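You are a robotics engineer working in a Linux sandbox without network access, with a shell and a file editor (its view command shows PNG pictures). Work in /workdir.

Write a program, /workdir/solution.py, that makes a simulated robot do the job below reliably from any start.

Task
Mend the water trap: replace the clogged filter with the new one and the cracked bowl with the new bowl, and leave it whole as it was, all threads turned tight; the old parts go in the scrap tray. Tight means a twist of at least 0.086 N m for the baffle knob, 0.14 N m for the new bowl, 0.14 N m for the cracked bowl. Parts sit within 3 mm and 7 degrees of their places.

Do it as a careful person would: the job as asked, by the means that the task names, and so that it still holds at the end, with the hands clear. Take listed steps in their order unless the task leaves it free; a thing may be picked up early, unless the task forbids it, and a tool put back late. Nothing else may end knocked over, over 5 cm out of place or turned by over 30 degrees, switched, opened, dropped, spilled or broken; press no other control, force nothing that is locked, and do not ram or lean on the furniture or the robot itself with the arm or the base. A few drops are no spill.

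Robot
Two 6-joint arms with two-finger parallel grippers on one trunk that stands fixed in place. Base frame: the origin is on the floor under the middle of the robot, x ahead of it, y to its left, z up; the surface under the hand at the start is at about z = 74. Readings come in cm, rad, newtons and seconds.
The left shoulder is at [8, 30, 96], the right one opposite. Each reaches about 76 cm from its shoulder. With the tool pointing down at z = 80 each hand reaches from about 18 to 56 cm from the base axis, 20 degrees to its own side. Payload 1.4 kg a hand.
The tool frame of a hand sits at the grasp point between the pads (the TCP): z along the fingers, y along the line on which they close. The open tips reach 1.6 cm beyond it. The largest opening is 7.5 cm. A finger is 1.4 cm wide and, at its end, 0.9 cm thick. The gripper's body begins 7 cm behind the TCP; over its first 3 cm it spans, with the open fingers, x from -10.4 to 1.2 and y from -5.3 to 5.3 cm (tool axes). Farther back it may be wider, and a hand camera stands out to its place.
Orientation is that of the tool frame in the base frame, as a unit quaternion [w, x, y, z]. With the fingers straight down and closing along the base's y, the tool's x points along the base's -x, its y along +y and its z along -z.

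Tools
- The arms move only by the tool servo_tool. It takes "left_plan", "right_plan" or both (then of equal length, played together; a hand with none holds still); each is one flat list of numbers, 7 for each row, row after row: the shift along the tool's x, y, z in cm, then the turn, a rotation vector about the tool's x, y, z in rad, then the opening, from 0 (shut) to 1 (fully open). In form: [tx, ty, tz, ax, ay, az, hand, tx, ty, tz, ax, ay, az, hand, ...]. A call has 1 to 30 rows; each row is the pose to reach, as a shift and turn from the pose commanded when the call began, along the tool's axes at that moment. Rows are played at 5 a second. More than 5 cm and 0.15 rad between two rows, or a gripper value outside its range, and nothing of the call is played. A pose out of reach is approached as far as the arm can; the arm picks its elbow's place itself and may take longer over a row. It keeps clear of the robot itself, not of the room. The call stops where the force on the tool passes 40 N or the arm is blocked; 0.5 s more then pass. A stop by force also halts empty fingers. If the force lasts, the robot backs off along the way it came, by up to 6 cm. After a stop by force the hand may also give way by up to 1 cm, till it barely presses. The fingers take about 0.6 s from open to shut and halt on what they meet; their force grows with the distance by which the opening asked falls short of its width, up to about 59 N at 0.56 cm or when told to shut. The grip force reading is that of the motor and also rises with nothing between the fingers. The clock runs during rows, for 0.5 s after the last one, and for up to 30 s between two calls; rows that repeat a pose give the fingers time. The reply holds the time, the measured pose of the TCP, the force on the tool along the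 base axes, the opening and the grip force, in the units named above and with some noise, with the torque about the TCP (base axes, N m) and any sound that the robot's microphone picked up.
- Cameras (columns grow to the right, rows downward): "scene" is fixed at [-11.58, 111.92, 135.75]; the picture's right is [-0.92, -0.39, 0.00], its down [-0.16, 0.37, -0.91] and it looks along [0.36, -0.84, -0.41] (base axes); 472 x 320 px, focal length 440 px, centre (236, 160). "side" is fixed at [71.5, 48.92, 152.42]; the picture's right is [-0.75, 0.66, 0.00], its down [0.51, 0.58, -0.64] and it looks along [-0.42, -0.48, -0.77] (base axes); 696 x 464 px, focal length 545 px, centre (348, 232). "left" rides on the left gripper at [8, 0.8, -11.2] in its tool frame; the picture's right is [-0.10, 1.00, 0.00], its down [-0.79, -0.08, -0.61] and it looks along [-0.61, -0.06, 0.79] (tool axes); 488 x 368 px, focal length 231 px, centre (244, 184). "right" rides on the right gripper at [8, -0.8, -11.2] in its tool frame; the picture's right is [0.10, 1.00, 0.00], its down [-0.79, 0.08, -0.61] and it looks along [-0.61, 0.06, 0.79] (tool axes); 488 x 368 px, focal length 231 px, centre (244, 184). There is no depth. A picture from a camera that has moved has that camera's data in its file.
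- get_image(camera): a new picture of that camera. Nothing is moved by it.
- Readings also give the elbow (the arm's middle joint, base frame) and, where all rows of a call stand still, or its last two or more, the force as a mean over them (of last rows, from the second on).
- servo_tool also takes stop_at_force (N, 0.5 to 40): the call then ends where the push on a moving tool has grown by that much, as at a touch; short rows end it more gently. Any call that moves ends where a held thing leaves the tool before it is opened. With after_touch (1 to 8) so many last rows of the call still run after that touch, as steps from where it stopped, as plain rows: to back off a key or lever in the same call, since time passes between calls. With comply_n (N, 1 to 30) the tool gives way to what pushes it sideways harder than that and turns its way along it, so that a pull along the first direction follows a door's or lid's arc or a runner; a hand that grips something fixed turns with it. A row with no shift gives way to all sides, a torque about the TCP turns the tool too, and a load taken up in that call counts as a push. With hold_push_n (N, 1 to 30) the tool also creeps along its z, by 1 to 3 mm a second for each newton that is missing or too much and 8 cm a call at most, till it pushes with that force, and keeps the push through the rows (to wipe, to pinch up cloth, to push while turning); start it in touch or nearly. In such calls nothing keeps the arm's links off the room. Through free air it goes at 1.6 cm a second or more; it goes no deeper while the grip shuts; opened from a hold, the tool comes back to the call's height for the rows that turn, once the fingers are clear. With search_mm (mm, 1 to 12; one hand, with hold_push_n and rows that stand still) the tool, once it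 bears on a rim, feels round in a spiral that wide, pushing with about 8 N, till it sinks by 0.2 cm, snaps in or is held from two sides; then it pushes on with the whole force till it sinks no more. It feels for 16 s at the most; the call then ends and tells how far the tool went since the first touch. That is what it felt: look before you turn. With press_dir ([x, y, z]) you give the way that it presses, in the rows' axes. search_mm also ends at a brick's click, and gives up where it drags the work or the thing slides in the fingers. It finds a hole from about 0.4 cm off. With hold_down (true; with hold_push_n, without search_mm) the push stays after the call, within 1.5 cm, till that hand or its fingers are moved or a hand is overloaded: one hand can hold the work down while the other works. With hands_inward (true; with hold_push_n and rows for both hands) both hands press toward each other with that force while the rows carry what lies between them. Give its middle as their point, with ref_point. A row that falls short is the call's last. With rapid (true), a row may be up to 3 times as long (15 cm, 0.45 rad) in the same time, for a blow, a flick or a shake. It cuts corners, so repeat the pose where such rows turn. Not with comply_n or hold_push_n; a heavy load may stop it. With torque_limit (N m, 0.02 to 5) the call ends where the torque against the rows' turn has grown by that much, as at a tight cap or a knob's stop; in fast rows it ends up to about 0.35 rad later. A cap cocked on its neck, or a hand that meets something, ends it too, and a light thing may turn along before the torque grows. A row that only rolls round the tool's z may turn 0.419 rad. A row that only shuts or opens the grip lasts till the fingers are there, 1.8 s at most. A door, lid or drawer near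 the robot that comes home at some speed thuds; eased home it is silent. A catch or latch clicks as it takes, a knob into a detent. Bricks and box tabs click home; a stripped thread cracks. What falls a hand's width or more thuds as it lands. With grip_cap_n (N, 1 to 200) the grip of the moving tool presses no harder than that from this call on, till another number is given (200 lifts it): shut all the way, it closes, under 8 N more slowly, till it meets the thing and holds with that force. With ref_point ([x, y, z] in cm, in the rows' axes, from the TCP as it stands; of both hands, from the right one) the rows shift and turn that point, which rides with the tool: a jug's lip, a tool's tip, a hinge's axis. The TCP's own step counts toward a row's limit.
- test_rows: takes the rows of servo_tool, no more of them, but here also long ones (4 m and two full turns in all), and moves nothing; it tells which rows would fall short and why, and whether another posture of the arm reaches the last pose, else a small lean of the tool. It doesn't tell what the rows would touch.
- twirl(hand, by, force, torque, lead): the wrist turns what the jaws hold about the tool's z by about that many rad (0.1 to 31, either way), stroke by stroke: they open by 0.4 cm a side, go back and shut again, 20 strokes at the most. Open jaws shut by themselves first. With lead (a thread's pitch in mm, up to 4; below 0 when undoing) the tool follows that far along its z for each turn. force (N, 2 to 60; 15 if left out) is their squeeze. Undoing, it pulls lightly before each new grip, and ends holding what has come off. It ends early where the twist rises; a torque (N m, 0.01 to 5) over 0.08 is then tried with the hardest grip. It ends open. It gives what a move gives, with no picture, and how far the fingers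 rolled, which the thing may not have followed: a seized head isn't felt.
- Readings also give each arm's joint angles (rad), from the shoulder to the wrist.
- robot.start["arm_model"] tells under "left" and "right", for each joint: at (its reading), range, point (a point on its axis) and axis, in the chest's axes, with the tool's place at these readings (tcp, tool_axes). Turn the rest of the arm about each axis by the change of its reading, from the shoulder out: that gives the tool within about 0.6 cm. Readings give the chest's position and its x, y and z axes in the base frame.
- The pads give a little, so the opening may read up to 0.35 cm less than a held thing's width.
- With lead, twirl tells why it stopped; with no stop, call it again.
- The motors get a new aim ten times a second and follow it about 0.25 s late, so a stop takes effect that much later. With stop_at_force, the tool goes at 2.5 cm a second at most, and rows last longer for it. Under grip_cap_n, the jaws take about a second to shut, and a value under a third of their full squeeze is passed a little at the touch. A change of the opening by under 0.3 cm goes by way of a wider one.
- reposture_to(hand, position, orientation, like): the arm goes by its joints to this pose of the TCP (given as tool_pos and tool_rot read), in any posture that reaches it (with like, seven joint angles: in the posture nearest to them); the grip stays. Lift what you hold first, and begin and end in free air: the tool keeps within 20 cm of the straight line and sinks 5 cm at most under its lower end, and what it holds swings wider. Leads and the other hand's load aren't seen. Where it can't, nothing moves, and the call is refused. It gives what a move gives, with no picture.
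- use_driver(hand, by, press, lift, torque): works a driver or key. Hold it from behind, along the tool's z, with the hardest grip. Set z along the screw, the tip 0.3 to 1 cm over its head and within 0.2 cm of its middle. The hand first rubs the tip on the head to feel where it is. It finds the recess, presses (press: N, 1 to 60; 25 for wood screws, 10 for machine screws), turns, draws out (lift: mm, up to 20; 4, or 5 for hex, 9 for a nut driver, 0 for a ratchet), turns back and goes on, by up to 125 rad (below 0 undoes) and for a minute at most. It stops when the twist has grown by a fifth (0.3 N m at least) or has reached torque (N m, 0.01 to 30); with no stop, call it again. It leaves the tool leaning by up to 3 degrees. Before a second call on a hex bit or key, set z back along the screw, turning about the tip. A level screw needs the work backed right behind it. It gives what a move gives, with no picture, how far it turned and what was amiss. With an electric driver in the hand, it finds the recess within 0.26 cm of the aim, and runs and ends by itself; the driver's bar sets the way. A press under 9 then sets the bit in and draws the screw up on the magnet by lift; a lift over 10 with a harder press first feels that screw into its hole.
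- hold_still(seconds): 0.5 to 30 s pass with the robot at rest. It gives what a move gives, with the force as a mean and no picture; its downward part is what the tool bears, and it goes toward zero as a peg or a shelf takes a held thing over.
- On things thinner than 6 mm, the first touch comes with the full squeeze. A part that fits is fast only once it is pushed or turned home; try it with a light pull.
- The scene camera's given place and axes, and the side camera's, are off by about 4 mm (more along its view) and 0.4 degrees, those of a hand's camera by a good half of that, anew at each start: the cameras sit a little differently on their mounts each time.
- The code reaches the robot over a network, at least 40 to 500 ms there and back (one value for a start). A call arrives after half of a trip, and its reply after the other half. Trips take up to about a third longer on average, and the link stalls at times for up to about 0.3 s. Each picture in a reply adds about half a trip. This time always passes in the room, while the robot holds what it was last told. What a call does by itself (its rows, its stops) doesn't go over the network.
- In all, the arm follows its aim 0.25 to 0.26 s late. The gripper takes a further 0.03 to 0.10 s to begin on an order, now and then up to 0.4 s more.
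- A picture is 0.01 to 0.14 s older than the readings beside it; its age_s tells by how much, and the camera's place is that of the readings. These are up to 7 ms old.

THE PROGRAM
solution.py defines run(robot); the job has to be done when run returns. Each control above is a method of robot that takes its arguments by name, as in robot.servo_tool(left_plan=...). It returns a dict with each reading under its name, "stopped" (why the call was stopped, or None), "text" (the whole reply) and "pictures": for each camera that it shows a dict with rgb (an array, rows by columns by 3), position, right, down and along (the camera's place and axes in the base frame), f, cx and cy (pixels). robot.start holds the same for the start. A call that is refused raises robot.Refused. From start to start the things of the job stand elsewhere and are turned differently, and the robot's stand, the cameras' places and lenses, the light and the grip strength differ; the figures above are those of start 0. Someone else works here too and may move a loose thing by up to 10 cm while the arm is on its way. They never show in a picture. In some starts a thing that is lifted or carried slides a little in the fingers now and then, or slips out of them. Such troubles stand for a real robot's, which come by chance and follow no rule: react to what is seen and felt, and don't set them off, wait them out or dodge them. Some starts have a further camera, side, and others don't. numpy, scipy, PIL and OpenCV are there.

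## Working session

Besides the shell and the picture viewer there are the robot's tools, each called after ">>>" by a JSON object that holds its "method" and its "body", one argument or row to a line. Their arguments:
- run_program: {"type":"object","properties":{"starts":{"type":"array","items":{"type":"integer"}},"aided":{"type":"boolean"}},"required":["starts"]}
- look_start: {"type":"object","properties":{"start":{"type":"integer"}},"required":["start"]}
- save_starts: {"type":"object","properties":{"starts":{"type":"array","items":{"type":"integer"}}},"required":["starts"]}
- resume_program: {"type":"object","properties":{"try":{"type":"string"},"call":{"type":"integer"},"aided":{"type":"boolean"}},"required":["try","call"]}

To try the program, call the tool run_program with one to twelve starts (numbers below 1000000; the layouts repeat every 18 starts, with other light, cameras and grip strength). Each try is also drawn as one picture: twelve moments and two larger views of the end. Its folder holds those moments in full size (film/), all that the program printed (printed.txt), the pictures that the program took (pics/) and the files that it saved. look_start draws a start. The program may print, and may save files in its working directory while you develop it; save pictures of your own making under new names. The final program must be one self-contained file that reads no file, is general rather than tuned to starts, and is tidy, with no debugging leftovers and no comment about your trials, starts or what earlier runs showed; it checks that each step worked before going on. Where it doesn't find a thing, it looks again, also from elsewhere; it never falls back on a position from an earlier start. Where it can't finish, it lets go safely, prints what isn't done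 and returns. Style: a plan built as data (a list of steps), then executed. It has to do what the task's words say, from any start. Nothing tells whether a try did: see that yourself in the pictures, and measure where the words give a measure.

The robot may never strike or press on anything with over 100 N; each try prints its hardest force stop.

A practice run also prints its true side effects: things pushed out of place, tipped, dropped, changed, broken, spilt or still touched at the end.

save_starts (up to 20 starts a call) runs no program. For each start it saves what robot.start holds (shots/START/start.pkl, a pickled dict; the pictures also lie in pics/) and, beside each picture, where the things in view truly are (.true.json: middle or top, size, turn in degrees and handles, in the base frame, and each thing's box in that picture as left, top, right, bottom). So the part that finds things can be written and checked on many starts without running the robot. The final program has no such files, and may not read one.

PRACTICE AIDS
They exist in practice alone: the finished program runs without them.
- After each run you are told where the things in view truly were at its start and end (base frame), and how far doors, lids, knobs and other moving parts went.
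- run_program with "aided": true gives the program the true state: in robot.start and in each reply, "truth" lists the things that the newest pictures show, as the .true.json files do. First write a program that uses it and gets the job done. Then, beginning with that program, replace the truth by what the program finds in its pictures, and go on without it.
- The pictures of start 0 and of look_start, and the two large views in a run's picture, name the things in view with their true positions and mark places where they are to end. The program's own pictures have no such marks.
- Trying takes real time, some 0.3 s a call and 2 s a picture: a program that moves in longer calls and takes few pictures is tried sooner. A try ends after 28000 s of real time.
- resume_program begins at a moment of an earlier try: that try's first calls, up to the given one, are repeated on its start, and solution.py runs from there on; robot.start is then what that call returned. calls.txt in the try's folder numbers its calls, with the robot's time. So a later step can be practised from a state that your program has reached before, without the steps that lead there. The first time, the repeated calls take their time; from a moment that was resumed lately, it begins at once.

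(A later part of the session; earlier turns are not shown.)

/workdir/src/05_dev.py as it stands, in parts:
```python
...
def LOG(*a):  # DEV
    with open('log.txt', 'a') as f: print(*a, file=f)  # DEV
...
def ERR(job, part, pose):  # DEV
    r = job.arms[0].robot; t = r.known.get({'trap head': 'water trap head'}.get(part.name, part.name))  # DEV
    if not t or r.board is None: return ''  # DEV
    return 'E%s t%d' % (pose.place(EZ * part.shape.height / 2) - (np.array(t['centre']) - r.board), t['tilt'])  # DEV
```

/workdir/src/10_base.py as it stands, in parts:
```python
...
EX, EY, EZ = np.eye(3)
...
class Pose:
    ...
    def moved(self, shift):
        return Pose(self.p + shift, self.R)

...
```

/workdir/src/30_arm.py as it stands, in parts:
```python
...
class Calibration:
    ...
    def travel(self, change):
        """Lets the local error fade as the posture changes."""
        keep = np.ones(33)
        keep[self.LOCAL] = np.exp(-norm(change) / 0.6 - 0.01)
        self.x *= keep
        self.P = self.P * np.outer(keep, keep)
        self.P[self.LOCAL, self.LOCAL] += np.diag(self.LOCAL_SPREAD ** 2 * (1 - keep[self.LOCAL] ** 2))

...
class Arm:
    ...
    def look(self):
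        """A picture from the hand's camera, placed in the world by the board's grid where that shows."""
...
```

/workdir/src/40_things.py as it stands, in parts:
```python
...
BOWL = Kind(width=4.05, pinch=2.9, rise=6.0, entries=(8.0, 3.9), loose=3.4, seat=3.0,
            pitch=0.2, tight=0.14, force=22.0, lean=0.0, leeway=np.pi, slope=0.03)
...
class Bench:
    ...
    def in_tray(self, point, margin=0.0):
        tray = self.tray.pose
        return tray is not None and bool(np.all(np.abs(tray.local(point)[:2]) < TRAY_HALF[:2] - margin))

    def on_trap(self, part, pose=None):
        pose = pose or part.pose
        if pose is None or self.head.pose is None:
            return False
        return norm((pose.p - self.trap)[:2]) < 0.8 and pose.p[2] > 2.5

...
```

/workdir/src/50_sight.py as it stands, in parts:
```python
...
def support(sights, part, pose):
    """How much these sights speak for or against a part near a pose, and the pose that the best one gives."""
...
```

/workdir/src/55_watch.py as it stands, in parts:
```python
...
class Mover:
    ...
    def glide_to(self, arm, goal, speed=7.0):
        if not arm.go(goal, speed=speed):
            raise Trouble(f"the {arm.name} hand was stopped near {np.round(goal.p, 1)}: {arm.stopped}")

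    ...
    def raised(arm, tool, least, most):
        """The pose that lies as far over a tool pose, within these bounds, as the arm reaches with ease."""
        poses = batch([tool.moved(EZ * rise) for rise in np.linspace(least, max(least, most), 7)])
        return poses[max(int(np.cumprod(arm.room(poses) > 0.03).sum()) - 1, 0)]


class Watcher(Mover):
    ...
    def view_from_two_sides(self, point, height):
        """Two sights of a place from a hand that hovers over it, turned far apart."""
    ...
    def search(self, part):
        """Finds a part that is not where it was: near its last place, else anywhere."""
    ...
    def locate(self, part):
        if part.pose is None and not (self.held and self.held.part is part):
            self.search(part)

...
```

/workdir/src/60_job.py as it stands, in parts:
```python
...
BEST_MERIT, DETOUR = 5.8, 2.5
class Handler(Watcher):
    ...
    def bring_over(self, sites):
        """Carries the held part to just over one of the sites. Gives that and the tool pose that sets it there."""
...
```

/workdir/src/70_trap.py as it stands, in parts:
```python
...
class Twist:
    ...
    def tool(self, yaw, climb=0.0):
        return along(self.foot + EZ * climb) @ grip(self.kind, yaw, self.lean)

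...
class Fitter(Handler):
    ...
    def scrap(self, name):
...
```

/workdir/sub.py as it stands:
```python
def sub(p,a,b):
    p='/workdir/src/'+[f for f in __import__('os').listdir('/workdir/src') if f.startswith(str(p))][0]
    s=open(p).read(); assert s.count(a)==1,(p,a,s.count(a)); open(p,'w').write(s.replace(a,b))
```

```bash
cd /workdir && cat src/40_things.py
```

```text
# ---------------------------------------------------------------- the things on the bench

@dataclass
class Kind:
    """How a part is gripped and where it belongs. Pinch counts from its foot, other heights from the board.

    On the trap its foot has to slip over an edge at each of the entries, rests at loose, and is home at seat.
    It is put there with the lean, give or take the leeway. Lying on its side, its axis falls by slope, and a
    grip with the righting lean can stand it up.
    """
    width: float
    pinch: float
    rise: float
    entries: tuple
    loose: float
    seat: float
    pitch: float = 0.0
    tight: float = 0.0
    force: float = 0.0
    lean: float = 0.3
    leeway: float = 0.35
    slope: float = 0.0
    righting: float = 0.85


STUD_TOP = 7.5
BOWL = Kind(width=4.05, pinch=2.9, rise=6.0, entries=(8.0, 3.9), loose=3.4, seat=3.0,
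            pitch=0.2, tight=0.14, force=22.0, lean=0.0, leeway=np.pi, slope=0.03)
KNOB = Kind(width=2.55, pinch=1.0, rise=4.0, entries=(STUD_TOP,), loose=7.2, seat=6.6,
            pitch=0.1, tight=0.086, force=35.0, righting=0.7)
FILTER = Kind(width=1.85, pinch=1.4, rise=4.5, entries=(STUD_TOP,), loose=4.2, seat=4.2)


def bowl_shape(wall, dome):
    return Round((0.0, 1.85, "black"), (0.0, 2.2, "black"), (1.0, 2.2, "black"), (1.12, 2.09, wall),
                 (5.2, 2.07, wall), (5.5, 1.97, dome), (5.8, 1.66, dome), (6.1, 1.1, dome),
                 (6.35, 0.36, "amber"), (7.15, 0.34, "amber"), (7.15, 0.0))


def filter_shape(side, end):
    return Round((0.0, 0.33, end), (0.0, 0.95, side), (2.4, 0.95, end), (2.4, 0.33))


BOSS_HEIGHT, BOSS_RADIUS = 0.37, 0.68
KNOB_SHAPE = Round((0.0, 0.3, "blue"), (0.0, BOSS_RADIUS, "blue"), (BOSS_HEIGHT, BOSS_RADIUS, "blue"),
                   (BOSS_HEIGHT, 1.26, "blue"), (1.39, 1.28, "blue"), (1.39, 0.31))
HEAD = Round((3.0, 0.0, None), (3.0, 1.76, "pale"), (3.88, 1.76, "pale"), (3.88, 1.46, "black"), (3.88, 1.1, None),
             (4.2, 0.95, None), (4.2, 0.27, "amber"), (7.4, 0.28, "amber"), (STUD_TOP, 0.2, "amber"), (STUD_TOP, 0.0))
HEAD_RINGS = ((0.0, 4.0), (2.6, 4.0), (3.0, 2.8), (3.0, 1.8), (4.0, 1.8), (4.0, 1.0), (4.2, 1.0), (4.2, 0.3),
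              (STUD_TOP, 0.3))
NEST_HALF = np.array([3.4, 3.4, 1.1])
TRAY_HALF = np.array([7.5, 5.5, 2.5])
TRAY_FLOOR = 0.4
LEAFLET_FOOT, LEAFLET_SLOPE = 18.0, 0.55
TABLE_SPAN = np.array([-32.0, 19.0])


@dataclass
class Part:
    """A thing on the bench, seen where a match has enough quality.

    Each of its marks catches the eye: a shade, its height and its radius (below 0 for a hole).
    """
    name: str
    shape: object
    enough: float
    marks: list = None
    kind: Kind = None
    pose: Pose = None
    last_place: np.ndarray = None
    may_have_tumbled: bool = False

    def lose(self, place):
        self.pose, self.last_place = None, place

    @property
    def middle(self):
        return self.pose.place(EZ * self.shape.height / 2)

    @property
    def upright(self):
        return self.pose.axis[2] > 0.95

    @property
    def lying(self):
        return abs(self.pose.axis[2]) < 0.7


class Bench:
    """What is known of the things in the world, and how far points are from them."""

    def __init__(self):
        self.head = Part("trap head", HEAD, 0.35)
        self.tray = Part("scrap tray", Box(TRAY_HALF[:2] + 0.06, (0.55, 2.4), "red"), 0.48, [("red", 1.2, 5.0)])
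        self.parts = {part.name: part for part in (
            Part("cracked bowl", bowl_shape("smoky", "amber"), 0.38, [("amber", 5.0, 2.0)], BOWL),
            Part("baffle knob", KNOB_SHAPE, 0.45, [("blue", 0.9, 1.3)], KNOB),
            Part("clogged filter", filter_shape("brown", "brown"), 0.42, [("brown", 1.2, 1.0)], FILTER),
            Part("new filter", filter_shape("pale", "white"), 0.55,
                 [("white", 2.4, -0.4), ("white", 1.5, 0.9)], FILTER),
            Part("new bowl", bowl_shape("clear", "clear"), 0.38, [("amber", 6.7, 0.4), ("black", 0.5, 1.8)], BOWL))}

    @property
    def trap(self):
        return self.head.pose.p

    def in_tray(self, point, margin=0.0):
        tray = self.tray.pose
        return tray is not None and bool(np.all(np.abs(tray.local(point)[:2]) < TRAY_HALF[:2] - margin))

    def on_trap(self, part, pose=None):
        pose = pose or part.pose
        if pose is None or self.head.pose is None:
            return False
        return norm((pose.p - self.trap)[:2]) < 0.8 and pose.p[2] > 2.5

    def loose_things(self):
        """The things that someone may have moved."""
        parts = [part for part in self.parts.values() if part.pose is not None and not self.on_trap(part)]
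        return [self.tray] + [part for part in parts if not self.in_tray(part.middle)]

    def level(self, point, part=None):
        """The height of what a thing at this place would stand on."""
        if part is self.parts["cracked bowl"] and self.head.pose is None:
            return BOWL.seat
        if self.in_tray(point) and part is not self.tray:
            return self.tray.pose.p[2] + TRAY_FLOOR
        return 0.0 if np.all(np.abs(point[:2]) < BOARD_HALF) else TABLE_Z

    def resting(self, part, pose):
        """The nearest pose in which a part stands or lies on what is under it."""
        middle = pose.place(EZ * part.shape.height / 2)
        if part is self.tray:
            return Pose(at_height(middle, self.level(middle, part)), turn(EZ * np.arctan2(pose.R[1, 0], pose.R[0, 0])))
        if self.on_trap(part, pose):
            return along(middle - EZ * part.shape.height / 2)
        if abs(pose.axis[2]) > 0.7:
            axis, height = unit(pose.axis * EZ), part.shape.height / 2
        else:
            axis = unit(unit(at_height(pose.axis, 0.0)) - EZ * part.kind.slope)
            height = part.shape.radius - 2.6 * part.kind.slope
        return along(at_height(middle, self.level(middle, part) + height) - axis * part.shape.height / 2, axis)

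    def tips(self, without=None):
        """The tops of things; the thin ones could pass between the points that stand for a hand."""
        known = [part for part in (self.head, *self.parts.values()) if part.pose is not None and part is not without]
        return np.reshape([part.pose.place(EZ * part.shape.rings[-1][0]) for part in known], (-1, 3))

    def floor_gap(self, points):
        """How high points are over the floor that lies under them or close beside."""
        floor = np.where(np.all(np.abs(points[..., :2]) < BOARD_HALF + 0.65, -1), 0.0, TABLE_Z)
        if self.tray.pose is not None:
            in_tray = np.all(np.abs(self.tray.pose.local(points)[..., :2]) < TRAY_HALF[:2], -1)
            floor = np.where(in_tray, self.tray.pose.p[2] + TRAY_FLOOR, floor)
        return points[..., 2] - floor

    def gap(self, points, without=None):
        gaps = [LEAFLET_FOOT + LEAFLET_SLOPE * points[..., 2] - points[..., 0]]
        if self.head.pose is not None and without is not self.head:
            gaps.append(box_distance(points - self.trap, NEST_HALF))
            gaps.append(ring_distance(points, along(self.trap), HEAD_RINGS))
        if self.tray.pose is not None and without is not self.tray:
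            y = self.tray.pose.local(points)
            gaps.append(outside(np.abs(box_distance(y, TRAY_HALF[:2]) + 0.2) - 0.2, y[..., 2] - TRAY_HALF[2]))
        gaps += [ring_distance(points, part.pose, part.shape.rings) for part in self.parts.values()
                 if part.pose is not None and part is not without]
        return np.min(gaps, 0)


# ---------------------------------------------------------------- grips

PINCH = np.array([-0.15, 0.0, 0.85])
SPINS = np.arange(24) * np.pi / 12
# Leans are against the part's axis; the larger ones serve for parts that lie or stand on their heads.
LEANS = np.array([0.0, 0.3, 0.55, 0.7, 0.85, -0.3, -0.55, -0.75, -0.88,
                  1.2, np.pi / 2, 1.87, 2.27, -1.27, -np.pi / 2, -1.95, -2.3])
# Slices through a finger from the tip back: z, how far it reaches along -x, and its thickness.
FINGER_SLICES = ((1.6, 0.7, 0.6), (1.25, 1.25, 0.7), (0.3, 2.4, 0.8), (-0.6, 4.4, 0.9), (-1.5, 6.2, 1.1),
                 (-2.3, 6.6, 1.4), (-3.3, 7.4, 2.0), (-4.2, 8.6, 2.5), (-5.2, 10.2, 3.0))
FINGER_POINTS = np.array([[x, y, z] for z, back, thick in FINGER_SLICES for y in (0.0, thick / 2, thick)
                          for x in np.linspace(0.55, -back, int(back / 1.2) + 2)])
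BODY_POINTS = np.array([*itertools.product(np.linspace(-10.8, 1.6, 7), np.linspace(-6.0, 6.0, 7), [-6.4]),
                        *itertools.product((-8.8, -7.3, -5.8), (-2.4, -0.8, 0.8, 2.4), [-4.2]),
                        *itertools.product((-11.0, -4.4, 2.0), (-6.5, 0.0, 6.5), (-10.5,)),
                        *itertools.product((-10.0, 1.0), (-4.0, 4.0), (-15.0, -20.0)),
                        *[[x, y, z] for x, z in ((5.8, -11.8), (10.0, -9.4), (11.5, -11.7)) for y in (-2.6, 0.0, 2.6)]])
BODY_BOXES = (((-4.6, 0.0, -13.4), (6.2, 6.0, 7.0)), ((6.5, 0.0, -12.8), (5.0, 2.6, 3.0)))
SIGHT_RAYS = np.array([[u, v, 1.0] for u in (-0.9, -0.45, 0.0, 0.45, 0.9) for v in (-0.7, -0.45, -0.2)])


@dataclass
class Manner:
    """A way to go for a part: the jaws' spare width, their margin to other things, and how much higher they may be."""
    spare: float
    margin: float
    higher: float
    cost: float
    cant: float = 0.0


MANNERS = (Manner(2.2, 0.3, 0.35, 0.0), Manner(1.3, 0.1, 0.65, 2.5),
           Manner(1.8, 0.2, 0.65, 1.0, 0.12), Manner(1.8, 0.2, 0.65, 1.0, -0.12))


def hand_points(opening):
    finger = FINGER_POINTS + EY * opening / 2
    return np.vstack([finger, finger * [1, -1, 1], BODY_POINTS])


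def reversed_at(pose, height):
    """The pose of a round part turned end for end about the point at this height on its axis."""
    return along(pose.place(EZ * 2 * height), -pose.axis)


def grip(kind, spin, lean, cant=0.0):
    """The tool in the frame of the part that it pinches; canted jaws square the part up as they shut."""
    R = hand_pose(np.zeros(3), spin, lean).R @ turn(EX * cant)
    return Pose(EZ * kind.pinch - R @ PINCH, R)


def clearance(bench, tools, opening, without):
    """How far the hand is from the nearest thing in each of these poses."""
    tips = tools.inverse().place(bench.tips(without))
    gaps = [box_distance(tips - centre, half) - 0.3 for centre, half in BODY_BOXES]
    return np.hstack([bench.gap(tools.place(hand_points(opening)), without), *gaps]).min(-1)


def ease_of(arm, bench, tools, opening, rise, without=None, margin=0.3):
    """How well the hand can come down to each of these poses and go up again; -inf where it cannot."""
    merit = np.full(len(tools.p), -np.inf)
    k = np.nonzero((np.abs(tools.R[:, 2, 1]) < 0.15) & (tools.axis[:, 2] < -0.6))[0]
    k = k[bench.floor_gap(tools[k].place(hand_points(opening))).min(-1) > 0.08]
    if not len(k):
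        return merit
    tools = tools[k]
    gap = np.min([clearance(bench, tools.moved(EZ * h), opening, without) for h in (0.0, rise / 2, rise)], 0)
    room = np.minimum(arm.room(tools), arm.room(tools.moved(EZ * rise)))
    camera = tools @ arm.mount
    rays = SIGHT_RAYS @ transposed(camera.R)
    ground = camera.p[:, None] + rays * camera.p[:, None, 2:] / np.maximum(-rays[..., 2:], 0.3)
    sight = (np.all(np.abs(ground[..., :2]) < BOARD_HALF - 1, -1) & (rays[..., 2] < -0.3)).mean(1)
    good = ramp(gap, 0.0, 1.2) + ramp(room, 0.0, 0.2) + ramp(sight, 0.0, 0.5) - 1.5 * ramp(room, 0.05, 0.0)
    merit[k] = np.where((gap > margin) & (room > margin / 10), good, -np.inf)
    return merit


def pinched(part, inside):
    """The pose of a round part in the hand, squared up by the pads and spun so that its y is the tool's."""
    axis, half = unit(inside.axis * [1, 0, 1]), part.shape.height / 2
    return Pose(inside.place(EZ * half) - axis * half, np.column_stack([np.cross(EY, axis), EY, axis]))


def sight_of(arm, bench, part, middle, tools):
    """How well the camera sees a part from each of these poses, from 0 to 1: past other things, and from above."""
    eyes = (tools @ arm.mount).p
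    free = bench.gap(middle + (eyes - middle)[:, None] * np.linspace(0.2, 1.0, 12)[:, None], part).min(-1)
    return ramp(free, -0.3, 0.7) * ramp(unit(eyes - middle)[:, 2], -0.4, 0.6)


def grasps(arm, bench, part, pose, manner):
    """All grips of this manner on a part with this pose, and their merits by lean and spin."""
    kind = part.kind
    opening = kind.width + manner.spare
    tools = pose @ batch([grip(kind, spin, lean, manner.cant) for lean in LEANS for spin in SPINS])
    low = bench.floor_gap(tools.place(hand_points(opening))).min(-1)
    tools = tools.moved(EZ * np.clip(0.22 - low, 0.0, manner.higher if pose.axis[2] > -0.7 else 0.9)[:, None])
    merit = ease_of(arm, bench, tools, opening, kind.rise, part, manner.margin) - manner.cost
    k, middle = np.isfinite(merit), pose.place(EZ * part.shape.height / 2)
    if k.any():
        for height in (0.0, 0.7 * kind.rise):
            merit[k] -= 2 * (1 - sight_of(arm, bench, part, middle, tools[k].moved(EZ * height)))
    return tools, merit.reshape(len(LEANS), -1)


def placings(arm, bench, part, site, inside, held=False):
    """The best tool pose that brings a part with this pose in the hand to a site, and its merit.

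    On the bench it may be set down a little tipped; once it is held, any way that gets it down will do.
    """
    kind, tips = part.kind, np.zeros(1)
    if not bench.on_trap(part, site):
        tips = np.array([0.0, 0.25, -0.25] + [0.6, -0.6, 1.1, -1.1] * held)
    stands = site @ batch([Pose(np.zeros(3), turn(EZ * spin) @ turn(EY * tip)) for tip in tips for spin in SPINS])
    lowest = stands.place(ring_points(part.shape.rings, len(SPINS)))[..., 2].min(-1)
    tools = stands.moved(EZ * (lowest[0] - lowest)[:, None]) @ inside.inverse()
    low = bench.floor_gap(tools.place(hand_points(kind.width + 1.6))).min(-1)
    drop = np.clip(0.13 - low, 0.0, 1.5 if held else 0.1)
    tools = tools.moved(EZ * drop[:, None])
    merit = ease_of(arm, bench, tools, kind.width + 1.6, kind.rise, part, 0.1 if held else 0.3)
    merit -= 40 * np.repeat(tips, len(SPINS)) ** 2 + 3 * drop + 0.1 * np.abs(wrap(yaw_of(tools) - arm.yaw))
    return tools[merit.argmax()], merit.max()
```

```bash
cd /workdir && cat src/50_sight.py; cat t58.py t57.py build.py sub.py
```

```text
# ---------------------------------------------------------------- finding things in pictures

# How well a pixel has a shade, from the logarithms of its lightness, red and blue against the mat's.
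SHADES = {
    "amber": lambda light, red, blue: ramp(blue, -0.25, -0.5) * ramp(red, 0.65, 0.45),
    "blue": lambda light, red, blue: ramp(blue - red, 0.12, 0.3),
    "red": lambda light, red, blue: ramp(red, 0.33, 0.5) * ramp(blue, -0.55, -0.35),
    "black": lambda light, red, blue: ramp(light, -0.3, -0.8),
    "brown": lambda light, red, blue: ramp(light, 0.5, 0.1) * ramp(red - blue, 0.06, 0.2) * ramp(red, 0.85, 0.65),
    "smoky": lambda light, red, blue: ramp(red - blue, -0.05, 0.12) * ramp(red, 0.75, 0.55),
    "white": lambda light, red, blue: ramp(light, 0.1, 1.3) * ramp(np.abs(red - blue), 0.35, 0.2),
    "pale": lambda light, red, blue: ramp(light, -1.0, -0.6) * ramp(np.abs(red - blue), 0.35, 0.2),
    "clear": lambda light, red, blue: (ramp(light, -1.0, -0.6) * ramp(blue - red, -0.12, 0.03)
                                       * ramp(blue - red, 0.5, 0.3)),
}
SHADE_NAMES = np.array(sorted(SHADES))
RARE_SHADES = np.isin(SHADE_NAMES, ["red", "blue"])
# The light comes from above, so a part that lies shows white where it was pale, and pale where it was white.
SHADES_LYING = np.searchsorted(SHADE_NAMES, [{"white": "pale", "pale": "white"}.get(n, n) for n in SHADE_NAMES])
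STANDING = np.array([3.0, 3.0, 0.12, 0.012, 0.012, 0.012])
LYING = np.array([3.0, 3.0, 0.12, 0.03, 0.03, 1.0])
MOUNTED = np.array([1.0, 1.0, 1.0, 0.02, 0.02, 0.02])
PINCHED = np.array([0.5, 0.06, 0.5, 0.015, 0.2, 0.015])
SUNK = np.array([0.05, 0.05, 0.5, 0.015, 0.015, 0.015])
ACROSS = np.array([0.3, 0.3, 0.003, 0.002, 0.002, 0.002])


def lattice(*spans):
    """All shifts within (reach, step) along each of the given directions."""
    rows = [np.outer(np.arange(-round(reach / step), round(reach / step) + 1) * step, way)
            for way, reach, step in spans]
    return np.array([sum(row) for row in itertools.product(*rows)])


def around(reach, step):
    return lattice((EX, reach, step), (EY, reach, step))


def window(size):
    return (int(size) | 1,) * 2


@dataclass
class Match:
    """A pose for a thing, how well the pictures bear it out, and the share of its outline that is in view."""
    pose: Pose = None
    quality: float = 0.0
    shown: float = 0.0

    @property
    def worth(self):
        return self.quality * min(self.shown / 0.6, 1.0)


class Sight:
    """Lays the outlines of things on one view."""

    def __init__(self, view, mat, bench, load=None):
        self.view, self.bench, self.load = view, bench, load
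        self.sharp = np.log(view.rgb + 25)
        plain = cv2.medianBlur(view.rgb.astype(np.uint8), 3).astype(np.float32)
        self.plain = np.log(cv2.morphologyEx(plain, cv2.MORPH_OPEN, np.ones((3, 3), np.uint8)) + 25)
        raw, rel = np.log(plain + 6), np.log((plain + 6) / (mat + 6)).astype(np.float32)
        light = rel.mean(-1)
        tints = [rel[..., k] - rel[..., 1] for k in (0, 2)]
        glare = (light > 0.75) & (np.abs(raw[..., 0] - raw[..., 2]) < np.abs(tints[0] - tints[1]))
        tints = [np.where(glare, raw[..., k] - raw[..., 1], tint) for k, tint in zip((0, 2), tints)]
        self.shades = np.stack([SHADES[name](light, *tints) for name in SHADE_NAMES], -1)

    def layer(self, shade):
        return self.shades[..., np.searchsorted(SHADE_NAMES, shade)]

    def in_view(self, points):
        """Whether points are in the picture and not behind the own fingers."""
        view = self.view
        uv, (x, y, z) = view.pixels(points), np.moveaxis(view.tool.local(points), -1, 0)
        between = (np.abs(y) < view.opening / 2 + 0.15) & (z > -5.0) & (np.abs(x) < 4.0)
        return view.shows(uv) | between & view.frames(uv)

    def edges(self, part, pose, every=1):
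        """The outline of a part that nothing hides, in the world, with its normals in the picture."""
        view = self.view
        whole = part.shape.outline(pose.local(view.pose.p))[::every]
        points = pose.place(whole.points)
        uv = view.pixels(points)
        normals = unit(view.pixels(points + 0.01 * whole.tangents @ pose.R.T) - uv)[:, ::-1] * [1, -1]
        normals *= -np.sign(((view.pixels(points + 0.01 * whole.inward @ pose.R.T) - uv) * normals).sum(1))[:, None]
        lines = sight_lines(points, view.pose.p)
        clear = self.bench.gap(lines, part).min(1) > -0.05
        if self.load and self.load[0] is not part:
            clear &= ring_distance(lines, self.load[1], self.load[0].shape.rings).min(1) > 0.1
        shades = np.searchsorted(SHADE_NAMES, whole.shades)
        shades = shades if abs(pose.axis[2]) > 0.6 else SHADES_LYING[shades]
        return Outline(points, normals, whole.inward, shades, whole.borders)[clear], max(len(points), 1)

    def shown(self, part, pose):
        edges, count = self.edges(part, pose, 4)
        return self.in_view(edges.points).sum() / count

    def scores(self, part, pose, shifts):
        """How well the outline lies on the picture at each of these shifts of a pose."""
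        edges, count = self.edges(part, pose, 2)
        points = edges.points + shifts[:, None]
        uv, seen = self.view.pixels(points), self.in_view(points)
        inner, outer = uv - 2.0 * edges.tangents, uv + 2.0 * edges.tangents
        step = np.sqrt((self.view.pick(self.plain, inner) - self.view.pick(self.plain, outer)) ** 2 @ np.ones(3))
        shade = self.view.pick(self.shades, inner, edges.shades)
        drop = edges.borders * (shade - self.view.pick(self.shades, outer, edges.shades))
        return ((np.tanh(step / 0.3) * shade + 0.5 * drop) * seen).sum(1) / np.maximum(seen.sum(1), 0.6 * count)

    def measure(self, part, pose, pivot, reach):
        """How far the picture's edges lie from an outline, and how that changes as it moves, turns or swells."""
        view = self.view
        edges, count = self.edges(part, pose)
        edges = edges[self.in_view(edges.points)]
        uv, normals = view.pixels(edges.points), edges.tangents
        image, rising = (self.layer(part.shape.shade), -1) if part is self.bench.tray else (self.sharp, 0)
        found, strength = view.edges(image, uv, normals, reach, rising)
        moves = [np.broadcast_to(way, edges.points.shape) for way in np.eye(3)]
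        moves += [np.cross(way, edges.points - pivot) for way in np.eye(3)]
        J = np.stack([((view.pixels(edges.points + 1e-3 * move) - uv) * normals).sum(1) * 1e3 for move in moves]
                     + [1.0 * edges.borders], 1)
        inner, outer = (ramp(view.pick(self.shades, uv + way * normals, edges.shades), 0.1, 0.6) for way in (-2.0, 3.5))
        shade = inner * (1 - outer * edges.borders * RARE_SHADES[edges.shades])
        self.last = edges  # DEV
        return found, J, strength * (np.abs(found) < reach - 0.1), shade, edges.borders, np.full(len(uv), 1 / count)

    def spots(self, shade, height, radius):
        """Pixels at which a mark may be, the likeliest first."""
        view = self.view
        image = self.layer(shade)
        uv = np.stack(np.meshgrid(*(np.arange(n) + 0.5 for n in image.shape[::-1])), -1)[::2, ::2]
        places = view.on_level(uv, height)
        size = abs(radius) * view.f / np.maximum(view.pose.local(places)[..., 2], 1.0)
        scales = abs(radius) * view.f / np.array([45.0, 30.0, 20.0, 13.0])
        if radius < 0:
            filled = [cv2.morphologyEx(image, cv2.MORPH_CLOSE, np.ones(window(3 * s), np.uint8)) for s in scales]
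            blobs = [cv2.blur((full - image) * full, (3, 3)) for full in filled]
        else:
            image = image * (view.hidden == 0)
            blobs = [cv2.blur(image, window(1.6 * s)) - cv2.blur(image, window(3.6 * s)) for s in scales]
        blobs = np.choose(np.abs(np.log(size[..., None] / scales)).argmin(-1), [blob[::2, ::2] for blob in blobs])
        on_table = (TABLE_SPAN[0] < places[..., 0]) & (places[..., 0] < TABLE_SPAN[1])
        blobs *= on_table & (size > 0.8 * scales[0]) & view.shows(uv)
        found = []
        while len(found) < 8 and blobs.max() > 0.06:
            k = np.unravel_index(blobs.argmax(), blobs.shape)
            found.append(uv[k])
            blobs[np.linalg.norm(uv - uv[k], axis=-1) < max(2.5 * size[k], 12)] = 0.0
        return found

    def proposals(self, part, lying):
        """Rough poses for a part that stands or lies anywhere in the view, with their scores."""
        view, bench = self.view, self.bench
        for shade, height, radius in part.marks:
            above = part.shape.radius if lying else height
            for uv in self.spots(shade, above, radius):
                floor = bench.level(view.on_level(uv, above), part)
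                at = view.on_level(uv, floor + above)
                if lying:
                    guesses = [along(at - heading(angle) * height, heading(angle)) for angle in SPINS[::2]]
                else:
                    guesses = [Pose(at_height(at, floor), turn(EZ * angle)) for angle in SPINS[:1 if part.kind else 12]]
                shifts = around(0.3 + 0.45 * abs(radius), 0.18) if part.kind else around(radius, 0.4)
                yield rough([self], part, guesses, shifts)

    def recheck(self, part, pose, reach):
        """The match for a part that rests within reach of a pose."""
        pose = self.bench.resting(part, pose)
        spread = STANDING if part.kind and abs(pose.axis[2]) > 0.7 else LYING
        return match([self], part, [pose], around(reach, 0.14), spread)

    def right_way_round(self, knob, pose):
        """This pose of the knob or the reversed one, whichever has its boss where the picture has it."""
        poses = [pose, reversed_at(pose, (BOSS_HEIGHT + knob.shape.height) / 2)]
        facing, averted = sorted(poses, key=lambda way: way.axis @ (self.view.pose.p - pose.p))
        edges = self.edges(knob, facing)[0]
        edges = edges[np.abs(np.hypot(*facing.local(edges.points).T[:2]) - BOSS_RADIUS) < 0.1]
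        if len(edges.points) < 12:
            return pose
        found, strength = self.view.edges(self.sharp, self.view.pixels(edges.points), edges.tangents, 1.5, 0)
        LOG('   boss %.3f' % np.median(strength * (np.abs(found) < 1.4)), 'facing' if facing is pose else 'averted')  # DEV
        return facing if np.median(strength * (np.abs(found) < 1.4)) > 0.055 else averted

    def across(self, part, pose):
        """The match for a part that may have shifted a little across the line of sight."""
        ray = along(np.zeros(3), pose.place(EZ * part.shape.height / 2) - self.view.pose.p).R
        return match([self], part, [pose], lattice((ray[:, 0], 0.24, 0.08), (ray[:, 1], 0.24, 0.08)), ACROSS, ray)


def rough(sights, part, guesses, shifts):
    """The best of the guessed poses, each moved by each of the shifts, and its score."""
    scores = np.mean([[sight.scores(part, guess, shifts) for guess in guesses] for sight in sights], 0)
    guess, shift = np.unravel_index(scores.argmax(), scores.shape)
    return guesses[guess].moved(shifts[shift]), scores.max()


def refine(sights, part, pose, spread, axes=np.eye(3)):
    """Lays a part's outline on the edges in the pictures. The spread along these axes holds it near the pose."""
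    half = Pose(EZ * part.shape.height / 2, np.eye(3))
    middle = prior = pose @ half
    weights, swell = np.diag(1 / np.r_[spread, 0.3]) @ block_diag(axes.T, axes.T, 1.0), 0.0
    for reach in (3.0, 2.0, 1.5, 1.5):
        found, J, strength, shade, borders, share = map(np.concatenate, zip(
            *(sight.measure(part, middle @ half.inverse(), middle.p, reach) for sight in sights)))
        if len(found) < 15:
            return Match()
        trust = ramp(strength, 0.02, 0.1) * np.where(borders, 1.0, 0.4) * 300 * share
        off, step = np.r_[prior.gap_to(middle), 0.0], np.r_[np.zeros(6), swell]
        for _ in range(5):
            w = trust / (1 + ((found - J @ step) / (0.35 * reach)) ** 2)
            step = np.linalg.solve((J.T * w) @ J + weights.T @ weights, (J.T * w) @ found - weights.T @ weights @ off)
        middle, swell = middle.nudged(step[:6]), step[6]
    hit, say = ramp(strength, 0.02, 0.06) * ramp(np.abs(found - J @ step), 1.1, 0.6), np.where(borders, 1.0, 0.3)
    sights[0].fit = (hit, shade)  # DEV
    return Match(middle @ half.inverse(), np.average(hit, weights=say) * np.average(shade, weights=say), share.sum())


def match(sights, part, guesses, shifts, spread, axes=np.eye(3)):
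    pose, score = rough(sights, part, guesses, shifts)
    return refine(sights, part, pose, spread, axes) if score > 0.1 else Match()


def support(sights, part, pose):
    """How much these sights speak for or against a part near a pose, and the pose that the best one gives."""
    votes = []
    for sight in sights:
        weight = ramp(sight.shown(part, pose), 0.3, 0.8) * min(25.0 / norm(pose.p - sight.view.pose.p), 1.0) ** 2
        if weight > 0.1:
            found = sight.recheck(part, pose, 0.5 if sight.view.fixed else 0.9)
            votes.append((weight * (found.quality - part.enough), found.pose or pose))
    return sum(vote for vote, _ in votes), max(votes, key=lambda vote: vote[0], default=(0.0, pose))[1]


def best_place(sights, part, postures=(False, True)):
    """How much these sights speak for the likeliest place of a part, and its pose there."""
    best = (0.0, None)
    best_place.all = []  # DEV
    for lying in postures:
        proposals = [(score, pose, sight) for sight in sights for pose, score in sight.proposals(part, lying)]
        matches = [sight.recheck(part, pose, 0.15) for _, pose, sight in sorted(proposals, key=lambda p: -p[0])[:16]]
        poses = []
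        for found in sorted(matches, key=lambda found: -found.worth):
            if found.worth > 0.7 * part.enough and all(norm(found.pose.p - pose.p) > 0.6 for pose in poses):
                if not part.kind or sights[0].bench.gap(found.pose.place([EZ * part.shape.height / 2]), part)[0] > 0.3:
                    poses.append(found.pose)
        votes = [support(sights, part, pose) for pose in poses[:5]]
        best_place.all += [(v[0], lying, v[1]) for v in votes]  # DEV
        best = max([best] + votes, key=lambda vote: vote[0])
        if best[0] > 0.25 or not part.kind:
            break
    return best
# replay the choice of tray places for both old parts
from lib import *
import types, copy, time
m = types.ModuleType('<run_path>'); m.__dict__.update(globals()); sys.modules['<run_path>'] = m
import lib; lib.LOG = lambda *a: None
def load(p):
    job = pickle.load(open(glob.glob(p)[0], 'rb'))[0]
    for n, p in Bench().parts.items(): q = job.bench.parts[n]; q.kind, q.shape, q.marks, q.enough = p.kind, p.shape, p.marks, p.enough
    return job
verbose = len(sys.argv) > 2
for run in sorted(sum([glob.glob('runs/%s*' % r) for r in sys.argv[1].split(',')], [])):
    if not glob.glob(run + '/state_5_*.pkl'): continue
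    job = load(run + '/state_2_*.pkl'); b = job.bench
    if not job.held: continue
    out = []
    def best(job, arm, part, inside):
        opts = [(site, cost, *placings(arm, job.bench, part, site, inside, True)) for site, cost in job.tray_sites(part)]
        if verbose:
            for site, cost, tool, merit in opts: print('  ', part.name, job.bench.tray.pose.local(site.p), 'cost %.2f merit %.2f yaw %.1f gap %.2f room %.2f' % (cost, merit, yaw_of(tool), clearance(job.bench, batch([tool]), part.kind.width + 1.6, part)[0], arm.room(tool)))
        site, _, tool, merit = max(opts, key=lambda o: o[3] - o[1])
        out.append('%s at %s gap %.2f tilt %.2f' % (part.name[:7], job.bench.tray.pose.local(site.p)[:2], clearance(job.bench, batch([tool]), part.kind.width + 1.6, part)[0], angle_between((tool @ inside).axis, EZ)))
        return site
    site = best(job, job.held.arm, job.held.part, job.held.inside)
    job = load(run + '/state_5_*.pkl'); b = job.bench
    b.parts['cracked bowl'].pose = site
    part = b.parts['clogged filter']; t0 = time.time()
    goal, (arm, tool, opening) = job.plan_move(part, job.tray_sites)
    best(job, arm, part, pinched(part, tool.inverse() @ part.pose))
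    print(run[5:], out, goal.__name__, arm.name, '%.1fs' % (time.time() - t0), flush=True)
# stress: notice() on many views, with things in the tray included; reports every move that it would believe
from lib import *
import types, copy, time
m = types.ModuleType('<run_path>'); m.__dict__.update(globals()); sys.modules['<run_path>'] = m
for run in sorted(sum([glob.glob('runs/%s*' % r) for r in sys.argv[1].split(',')], [])):
    st = sorted(glob.glob(run + '/state_*.pkl'), key=lambda p: int(p.split('_')[-1][:-4]))
    out, count, t0 = [], 0, time.time()
    V = [d for d in loadall(run + '/views.pkl') if d['tag'] != '' and d['tag'] >= 3 and d['tool'][0][2] > 7]
    for d in V[::int(sys.argv[2])]:
        job = pickle.load(open([p for p in st if int(p.split('_')[-1][:-4]) <= d['n']][-1], 'rb'))[0]; b = job.bench
        for n, p in Bench().parts.items(): q = b.parts[n]; q.kind, q.shape, q.marks, q.enough = p.kind, p.shape, p.marks, p.enough
        b.tray.shape, b.tray.enough = Bench().tray.shape, Bench().tray.enough
        s = Sight(view_of(d), np.median([a for a in job.arms if a.name == d['hand']][0].mat_colours, 0), b)
        count += 1
        for part in (b.tray, b.parts['cracked bowl'], b.parts['clogged filter']):
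            if part.pose is None or not b.in_tray(part.middle) or support([s], part, part.pose)[0] > 0: continue
            v, pose = best_place([s], part, (False,))
            if v > 0.05 and norm(pose.p - part.pose.p) > 0.5: out.append('%s n%d step %d v %.2f at %s' % (part.name, d['n'], d['tag'], v, pose.p))
    print(run[5:], count, '%.0fs' % (time.time() - t0), out, flush=True)
import sys,glob,re
final='final' in sys.argv
extra=[a for a in sys.argv[1:] if a.endswith('.py')]
files=sorted(glob.glob('/workdir/src/[1-8]*.py'))+(extra or ['/workdir/src/90_run.py'])
text=''.join(open(f).read() for f in files)
if final:
    text='\n'.join(l for l in text.split('\n') if not l.endswith('# DEV'))
    text=re.sub(r'\n{4,}','\n\n\n',text).rstrip()+'\n'
else:
    text=open('/workdir/src/05_dev.py').read()+text
    for a in sys.argv[1:]:
        if a.endswith('.pkl'): text=text.replace('RESUME = None','RESUME = %r'%('/workdir/'+a))
for a in sys.argv[1:]:
    if a.startswith('drops='): text=text.replace('DROPS = 0.0','DROPS = '+a[6:])
compile(text,'solution.py','exec')
open('/workdir/solution.py','w').write(text)
def sub(p,a,b):
    p='/workdir/src/'+[f for f in __import__('os').listdir('/workdir/src') if f.startswith(str(p))][0]
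    s=open(p).read(); assert s.count(a)==1,(p,a,s.count(a)); open(p,'w').write(s.replace(a,b))
```

```bash
cd /workdir && cp -r src old/src_ctx12a && python3 - <<'EOF'
from sub import sub
sub(40, '''        """The things that someone may have moved."""
        parts = [part for part in self.parts.values() if part.pose is not None and not self.on_trap(part)]
        return [self.tray] + [part for part in parts if not self.in_tray(part.middle)]
''', '''        """The things that someone may have moved into a hand's way; the small ones in the tray lie below its rim."""
        parts = [part for part in self.parts.values() if part.pose is not None and not self.on_trap(part)]
        return [self.tray] + [part for part in parts if part.kind is BOWL or not self.in_tray(part.middle)]
''')
sub(60, '''        """Carries the held part to just over one of the sites. Gives that and the tool pose that sets it there."""
''', '''        """Carries the held part over one of the sites. Gives that and the tool pose that sets it there."""
''')
sub(60, '''            self.travel(arm, tool.moved(EZ * part.kind.rise))
            sight, tray''', '''            self.travel(arm, self.raised(arm, tool, part.kind.rise, OVER_ALL_THINGS - site.p[2]))
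            sight, tray''')
sub(60, '''BEST_MERIT, DETOUR = 5.8, 2.5
''', '''BEST_MERIT, DETOUR = 5.8, 2.5
OVER_ALL_THINGS = 8.5
''')
sub(60, '''        site, tool = self.bring_over(sites)
        self.glide_to(arm, tool.moved(EZ * 0.03), speed=6.0)
''', '''        site, tool = self.bring_over(sites)
        self.glide_to(arm, tool.moved(EZ * 0.8 * part.kind.rise))
        arm.look()
        self.glide_to(arm, tool.moved(EZ * 0.03), speed=6.0)
''')
sub(70, '''        """Makes sure that the tray stands where it was and holds both old parts."""
        bench = self.bench
        self.search(bench.tray)
        for name in ("cracked bowl", "clogged filter"):
            self.scrap(name)
''', '''        """Looks whether the tray still holds both old parts, and puts in what is missing."""
        tray, old_parts = self.bench.tray, [self.bench.parts[name] for name in ("cracked bowl", "clogged filter")]
        self.locate(tray)
        sights = self.view_from_two_sides(tray.middle, 14.5)
        for thing in (tray, *old_parts):
            LOG('check', thing.name, thing.pose and '%.2f' % support(sights, thing, thing.pose)[0], thing.pose and ERR(self, thing, thing.pose))  # DEV
            if thing.pose is None or support(sights, thing, thing.pose)[0] < 0:
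                self.search(thing)
        for part in old_parts:
            self.scrap(part.name)
''')
EOF
cat lib.py | head -30; cat src/05_dev.py; python3 build.py; (time python3 t58.py 044,047) 2>&1 | tail -20
```

```text
import sys,glob,pickle,numpy as np
exec(open('/workdir/src/05_dev.py').read())
LOG=print
for f in sorted(glob.glob('/workdir/src/[1-8]*.py')): exec(compile(open(f).read(),f,'exec'))
def loadall(p):
    out=[]
    with open(p,'rb') as f:
        while True:
            try: out.append(pickle.load(f))
            except EOFError: return out
def view_of(d):
    v=View(dict(rgb=cv2.imdecode(d['jpg'],1),f=d['f'],cx=d['centre'][0],cy=d['centre'][1],position=d['pose'][0],right=d['pose'][1][:,0],down=d['pose'][1][:,1],along=d['pose'][1][:,2]))
    v.tool=Pose(*d['tool']); v.hide_gripper(Pose(*d['mount']),d['width']); v.fixed=d['fixed']; v.d=d
    return v
import pickle, time, os, sys, json, types  # DEV
import numpy as np  # DEV
np.set_printoptions(precision=2, suppress=True, linewidth=170)  # DEV
RESUME = None  # DEV
DROPS = 0.0  # DEV
def LOG(*a):  # DEV
    with open('log.txt', 'a') as f: print(*a, file=f)  # DEV
def DUMP(name, thing):  # DEV
    with open(name, 'ab') as f: pickle.dump(thing, f)  # DEV
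class Tap:  # DEV
    def __init__(s, robot):  # DEV
        s.robot, s.start, s.Refused, s.n, s.truth, s.t, s.known, s.board, s.step = robot, robot.start, robot.Refused, 0, robot.start.get('truth'), 0, {}, None, ''  # DEV
        s.note(s.truth); s.job, s.carried = None, set(); s.rng = np.random.default_rng(int(1000 * np.abs(robot.start['left_joint angles']).sum()))  # DEV
    def drop(s, k):  # DEV
        h = s.job and s.job.held; key = h and h.arm.name + '_plan'  # DEV
        if not h or key not in k or not 9 * 7 <= len(k[key]) <= 26 * 7 or (h.part.name, s.step) in s.carried or s.step in (1, 3): return  # DEV
        s.carried.add((h.part.name, s.step))  # DEV
        if s.rng.uniform() > DROPS: return  # DEV
        P = np.array(k[key]).reshape(-1, 7); r = s.rng.integers(0, len(P) - 2); P = np.vstack([P, P[[-1] * 4]]); P[r:r + 3, 6] = (h.arm.width + 0.8) / 7.5  # DEV
        k[key] = P.ravel().tolist(); LOG('DROPPING', h.part.name, 'row', r, 'of', len(P) - 4)  # DEV
    def note(s, truth):  # DEV
        for t in truth or []:  # DEV
            if 'centre' in t: s.known[t['name']] = t  # DEV
        if 'repair board' in s.known: s.board = np.array(s.known['repair board']['centre'])  # DEV
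    def __getattr__(s, name):  # DEV
        if name.startswith('__'): raise AttributeError(name)  # DEV
        def f(**k):  # DEV
            if DROPS and name == 'servo_tool': s.drop(k)  # DEV
            r = getattr(s.robot, name)(**k); s.n += 1; s.t = r.get('t', s.t)  # DEV
            if r.get('truth') and name == 'get_image': s.truth = r['truth']; s.note(s.truth)  # DEV
            x = [l for l in r['text'].split('\n') if not l.startswith(('left_', 'right_', 'chest', 't:', 'taken', 'stops so far', 'stopped')) and 'joints allow' not in l]  # DEV
            if x or r.get('stopped'): LOG('   [%d %s t=%.0f]' % (s.n, name, s.t), r.get('stopped'), x)  # DEV
            if name != 'get_image': DUMP('calls.pkl', (s.n, name, k, {a: b for a, b in r.items() if a not in ('pictures', 'truth', 'text')}))  # DEV
            return r  # DEV
        return f  # DEV
def KEEP(arm, view, tag=''):  # DEV
    DUMP('views.pkl', dict(n=arm.robot.n, tag=arm.robot.step, hand=arm.name, jpg=cv2.imencode('.jpg', view.rgb.astype(np.uint8), [cv2.IMWRITE_JPEG_QUALITY, 97, cv2.IMWRITE_JPEG_SAMPLING_FACTOR, cv2.IMWRITE_JPEG_SAMPLING_FACTOR_444])[1], f=view.f, centre=view.centre, pose=(view.pose.p, view.pose.R), tool=(view.tool.p, view.tool.R), mount=(arm.mount.p, arm.mount.R), width=arm.width, fixed=view.fixed, truth=arm.robot.truth, q=arm.q, board=arm.calibration.board.copy(), true_board=arm.robot.board))  # DEV
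def MODULE():  # DEV
    m = types.ModuleType(Tap.__module__); m.__dict__.update(globals()); sys.modules[Tap.__module__] = m  # DEV
def STORE(robot, job, k):  # DEV
    MODULE(); robot.step = k; robot.job = job  # DEV
    replies = [a.reply for a in job.arms]  # DEV
    for a in job.arms: a.robot = None; a.reply = {x: y for x, y in a.reply.items() if x != 'pictures'}  # DEV
    pickle.dump((job, k, robot.n, robot.known), open('state_%d_%d.pkl' % (k, robot.n), 'wb'))  # DEV
    for a in job.arms: a.robot = robot  # DEV
    LOG('SAVED', k, 'at call', robot.n, 't=%.0f' % robot.t, 'cpu %.0f' % time.process_time())  # DEV
def RESTORE(robot):  # DEV
    if not RESUME: return None  # DEV
    MODULE(); job, k, robot.n, robot.known = pickle.load(open(RESUME, 'rb')); robot.note(robot.truth)  # DEV
    for a in job.arms: a.robot = robot; a.read(robot.start)  # DEV
    for n, p in Bench().parts.items(): q = job.bench.parts[n]; q.kind, q.shape, q.marks, q.enough = p.kind, p.shape, p.marks, p.enough  # DEV
    return job, k  # DEV
def ERR(job, part, pose):  # DEV
    r = job.arms[0].robot; t = r.known.get({'trap head': 'water trap head'}.get(part.name, part.name))  # DEV
    if not t or r.board is None: return ''  # DEV
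    return 'E%s t%d' % (pose.place(EZ * part.shape.height / 2) - (np.array(t['centre']) - r.board), t['tilt'])  # DEV
044_start300 ['cracked at [-3.9  0. ] gap 1.24 tilt 0.25', 'clogged at [ 2.58 -0.  ] gap 0.80 tilt 0.00'] tray_sites right 12.7s
044_start301 ['cracked at [-3.9  0. ] gap 1.58 tilt 0.00', 'clogged at [ 2.57 -0.  ] gap 0.76 tilt 0.00'] tray_sites left 3.2s
044_start302 ['cracked at [3.9 0. ] gap 1.42 tilt 0.00', 'clogged at [-2.58 -1.58] gap 0.79 tilt 0.00'] tray_sites left 3.9s
044_start303 ['cracked at [ 3.9 -0. ] gap 1.30 tilt 0.00', 'clogged at [-2.58  1.57] gap 0.76 tilt 0.00'] tray_sites right 2.2s
044_start304 ['cracked at [-3.9 -0. ] gap 1.29 tilt 0.00', 'clogged at [ 2.57 -0.  ] gap 0.76 tilt 0.00'] tray_sites left 3.4s
044_start305 ['cracked at [3.9 0. ] gap 1.28 tilt 0.00', 'clogged at [-2.58  0.  ] gap 0.75 tilt 0.00'] tray_sites right 2.2s
044_start306 ['cracked at [3.9 0. ] gap 1.26 tilt 0.00', 'clogged at [-2.58 -1.57] gap 0.76 tilt 0.00'] tray_sites left 3.4s
047_start262 ['cracked at [1.95 0.  ] gap 1.82 tilt 0.00', 'clogged at [-2.57  1.57] gap 0.31 tilt 0.00'] tray_sites right 3.8s
047_start280 ['cracked at [ 1.95 -0.  ] gap 1.72 tilt 0.00', 'clogged at [-2.57  1.57] gap 0.31 tilt 0.00'] tray_sites right 5.2s
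047_start294 ['cracked at [-3.9   0.95] gap 0.62 tilt 0.25', 'clogged at [ 2.58 -0.  ] gap 2.04 tilt 0.00'] tray_sites right 14.0s
047_start298 ['cracked at [1.95 0.  ] gap 1.70 tilt 0.00', 'clogged at [-2.57  1.57] gap 0.31 tilt 0.00'] tray_sites right 3.2s
047_start310 ['cracked at [ 3.9 -0. ] gap 1.44 tilt 0.00', 'clogged at [-2.58 -0.  ] gap 0.75 tilt 0.00'] tray_sites left 3.9s
047_start316 ['cracked at [ 1.95 -0.  ] gap 1.79 tilt 0.00', 'clogged at [-2.58  1.57] gap 0.31 tilt 0.00'] tray_sites right 3.2s

real	1m29.939s
user	1m28.655s
sys	0m1.442s
```

```bash
cd /workdir && python3 - <<'EOF'
from sub import sub
sub(60, "0.5 * (part.kind is BOWL) * (half[0]", "0.9 * (part.kind is BOWL) * (half[0]")
EOF
nproc; (python3 t58.py 044 > /tmp/a.txt 2>&1 &  python3 t58.py 047 > /tmp/b.txt 2>&1 & python3 t58.py 041 > /tmp/c.txt 2>&1 & wait); cat /tmp/a.txt /tmp/b.txt /tmp/c.txt
```

```text
2
044_start300 ['cracked at [-3.9  0. ] gap 1.24 tilt 0.25', 'clogged at [ 2.58 -0.  ] gap 0.80 tilt 0.00'] tray_sites right 17.9s
044_start301 ['cracked at [-3.9  0. ] gap 1.58 tilt 0.00', 'clogged at [ 2.57 -0.  ] gap 0.76 tilt 0.00'] tray_sites left 5.7s
044_start302 ['cracked at [3.9 0. ] gap 1.42 tilt 0.00', 'clogged at [-2.58 -1.58] gap 0.79 tilt 0.00'] tray_sites left 7.9s
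044_start303 ['cracked at [ 3.9 -0. ] gap 1.30 tilt 0.00', 'clogged at [-2.58  1.57] gap 0.76 tilt 0.00'] tray_sites right 4.0s
044_start304 ['cracked at [-3.9 -0. ] gap 1.29 tilt 0.00', 'clogged at [ 2.57 -0.  ] gap 0.76 tilt 0.00'] tray_sites left 6.7s
044_start305 ['cracked at [3.9 0. ] gap 1.28 tilt 0.00', 'clogged at [-2.58  0.  ] gap 0.75 tilt 0.00'] tray_sites right 3.9s
044_start306 ['cracked at [3.9 0. ] gap 1.26 tilt 0.00', 'clogged at [-2.58 -1.57] gap 0.76 tilt 0.00'] tray_sites left 6.4s
047_start262 ['cracked at [-3.9 -0. ] gap 1.43 tilt 0.00', 'clogged at [2.58 1.58] gap 0.79 tilt 0.00'] tray_sites right 6.6s
047_start280 ['cracked at [-3.9 -0. ] gap 1.43 tilt 0.00', 'clogged at [2.58 1.57] gap 0.79 tilt 0.00'] tray_sites right 5.4s
047_start294 ['cracked at [-3.9   0.95] gap 0.62 tilt 0.25', 'clogged at [ 2.58 -0.  ] gap 2.04 tilt 0.00'] tray_sites right 28.6s
047_start298 ['cracked at [-3.9  0. ] gap 1.45 tilt 0.00', 'clogged at [2.57 1.58] gap 0.79 tilt 0.00'] tray_sites right 6.9s
047_start310 ['cracked at [ 3.9 -0. ] gap 1.44 tilt 0.00', 'clogged at [-2.58 -0.  ] gap 0.75 tilt 0.00'] tray_sites left 7.4s
047_start316 ['cracked at [-3.9 -0. ] gap 1.42 tilt 0.00', 'clogged at [2.58 1.58] gap 0.78 tilt 0.00'] tray_sites right 3.3s
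041_start202 ['cracked at [3.9 0. ] gap 1.38 tilt 0.00', 'clogged at [-2.58  1.58] gap 0.75 tilt 0.00'] tray_sites left 7.8s
041_start203 ['cracked at [-3.9 -0. ] gap 1.52 tilt 0.00', 'clogged at [2.58 0.  ] gap 0.76 tilt 0.00'] tray_sites left 5.9s
041_start205 ['cracked at [3.9 0. ] gap 1.30 tilt 0.00', 'clogged at [-2.58 -1.58] gap 0.76 tilt 0.00'] tray_sites right 4.2s
041_start206 ['cracked at [-3.9 -0. ] gap 1.51 tilt 0.00', 'clogged at [ 2.58 -0.  ] gap 0.76 tilt 0.00'] tray_sites left 5.3s
041_start207 ['cracked at [ 3.9 -0. ] gap 1.27 tilt 0.00', 'clogged at [-2.58  1.58] gap 0.68 tilt 0.00'] tray_sites right 4.6s
041_start208 ['cracked at [-3.9  0. ] gap 1.44 tilt 0.00', 'clogged at [2.58 1.58] gap 0.73 tilt 0.00'] tray_sites right 6.4s
041_start209 ['cracked at [ 3.9 -0. ] gap 1.19 tilt 0.00', 'clogged at [-2.57 -1.58] gap 0.59 tilt 0.00'] tray_sites left 7.9s
041_start210 ['cracked at [-3.9 -0. ] gap 1.26 tilt 0.25', 'clogged at [2.57 1.57] gap 0.80 tilt 0.00'] tray_sites right 14.1s
041_start211 ['cracked at [-3.9  0. ] gap 1.32 tilt 0.00', 'clogged at [ 2.57 -0.  ] gap 0.76 tilt 0.00'] tray_sites left 2.9s
041_start212 ['cracked at [ 3.9 -0. ] gap 1.45 tilt 0.00', 'clogged at [-2.57 -1.57] gap 0.82 tilt 0.00'] tray_sites left 3.3s
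041_start213 ['cracked at [ 3.9 -0. ] gap 1.18 tilt 0.00', 'clogged at [-2.58  1.57] gap 0.80 tilt 0.00'] tray_sites right 2.5s
```

```bash
cd /workdir && python3 build.py
```

```text
(no output)
```

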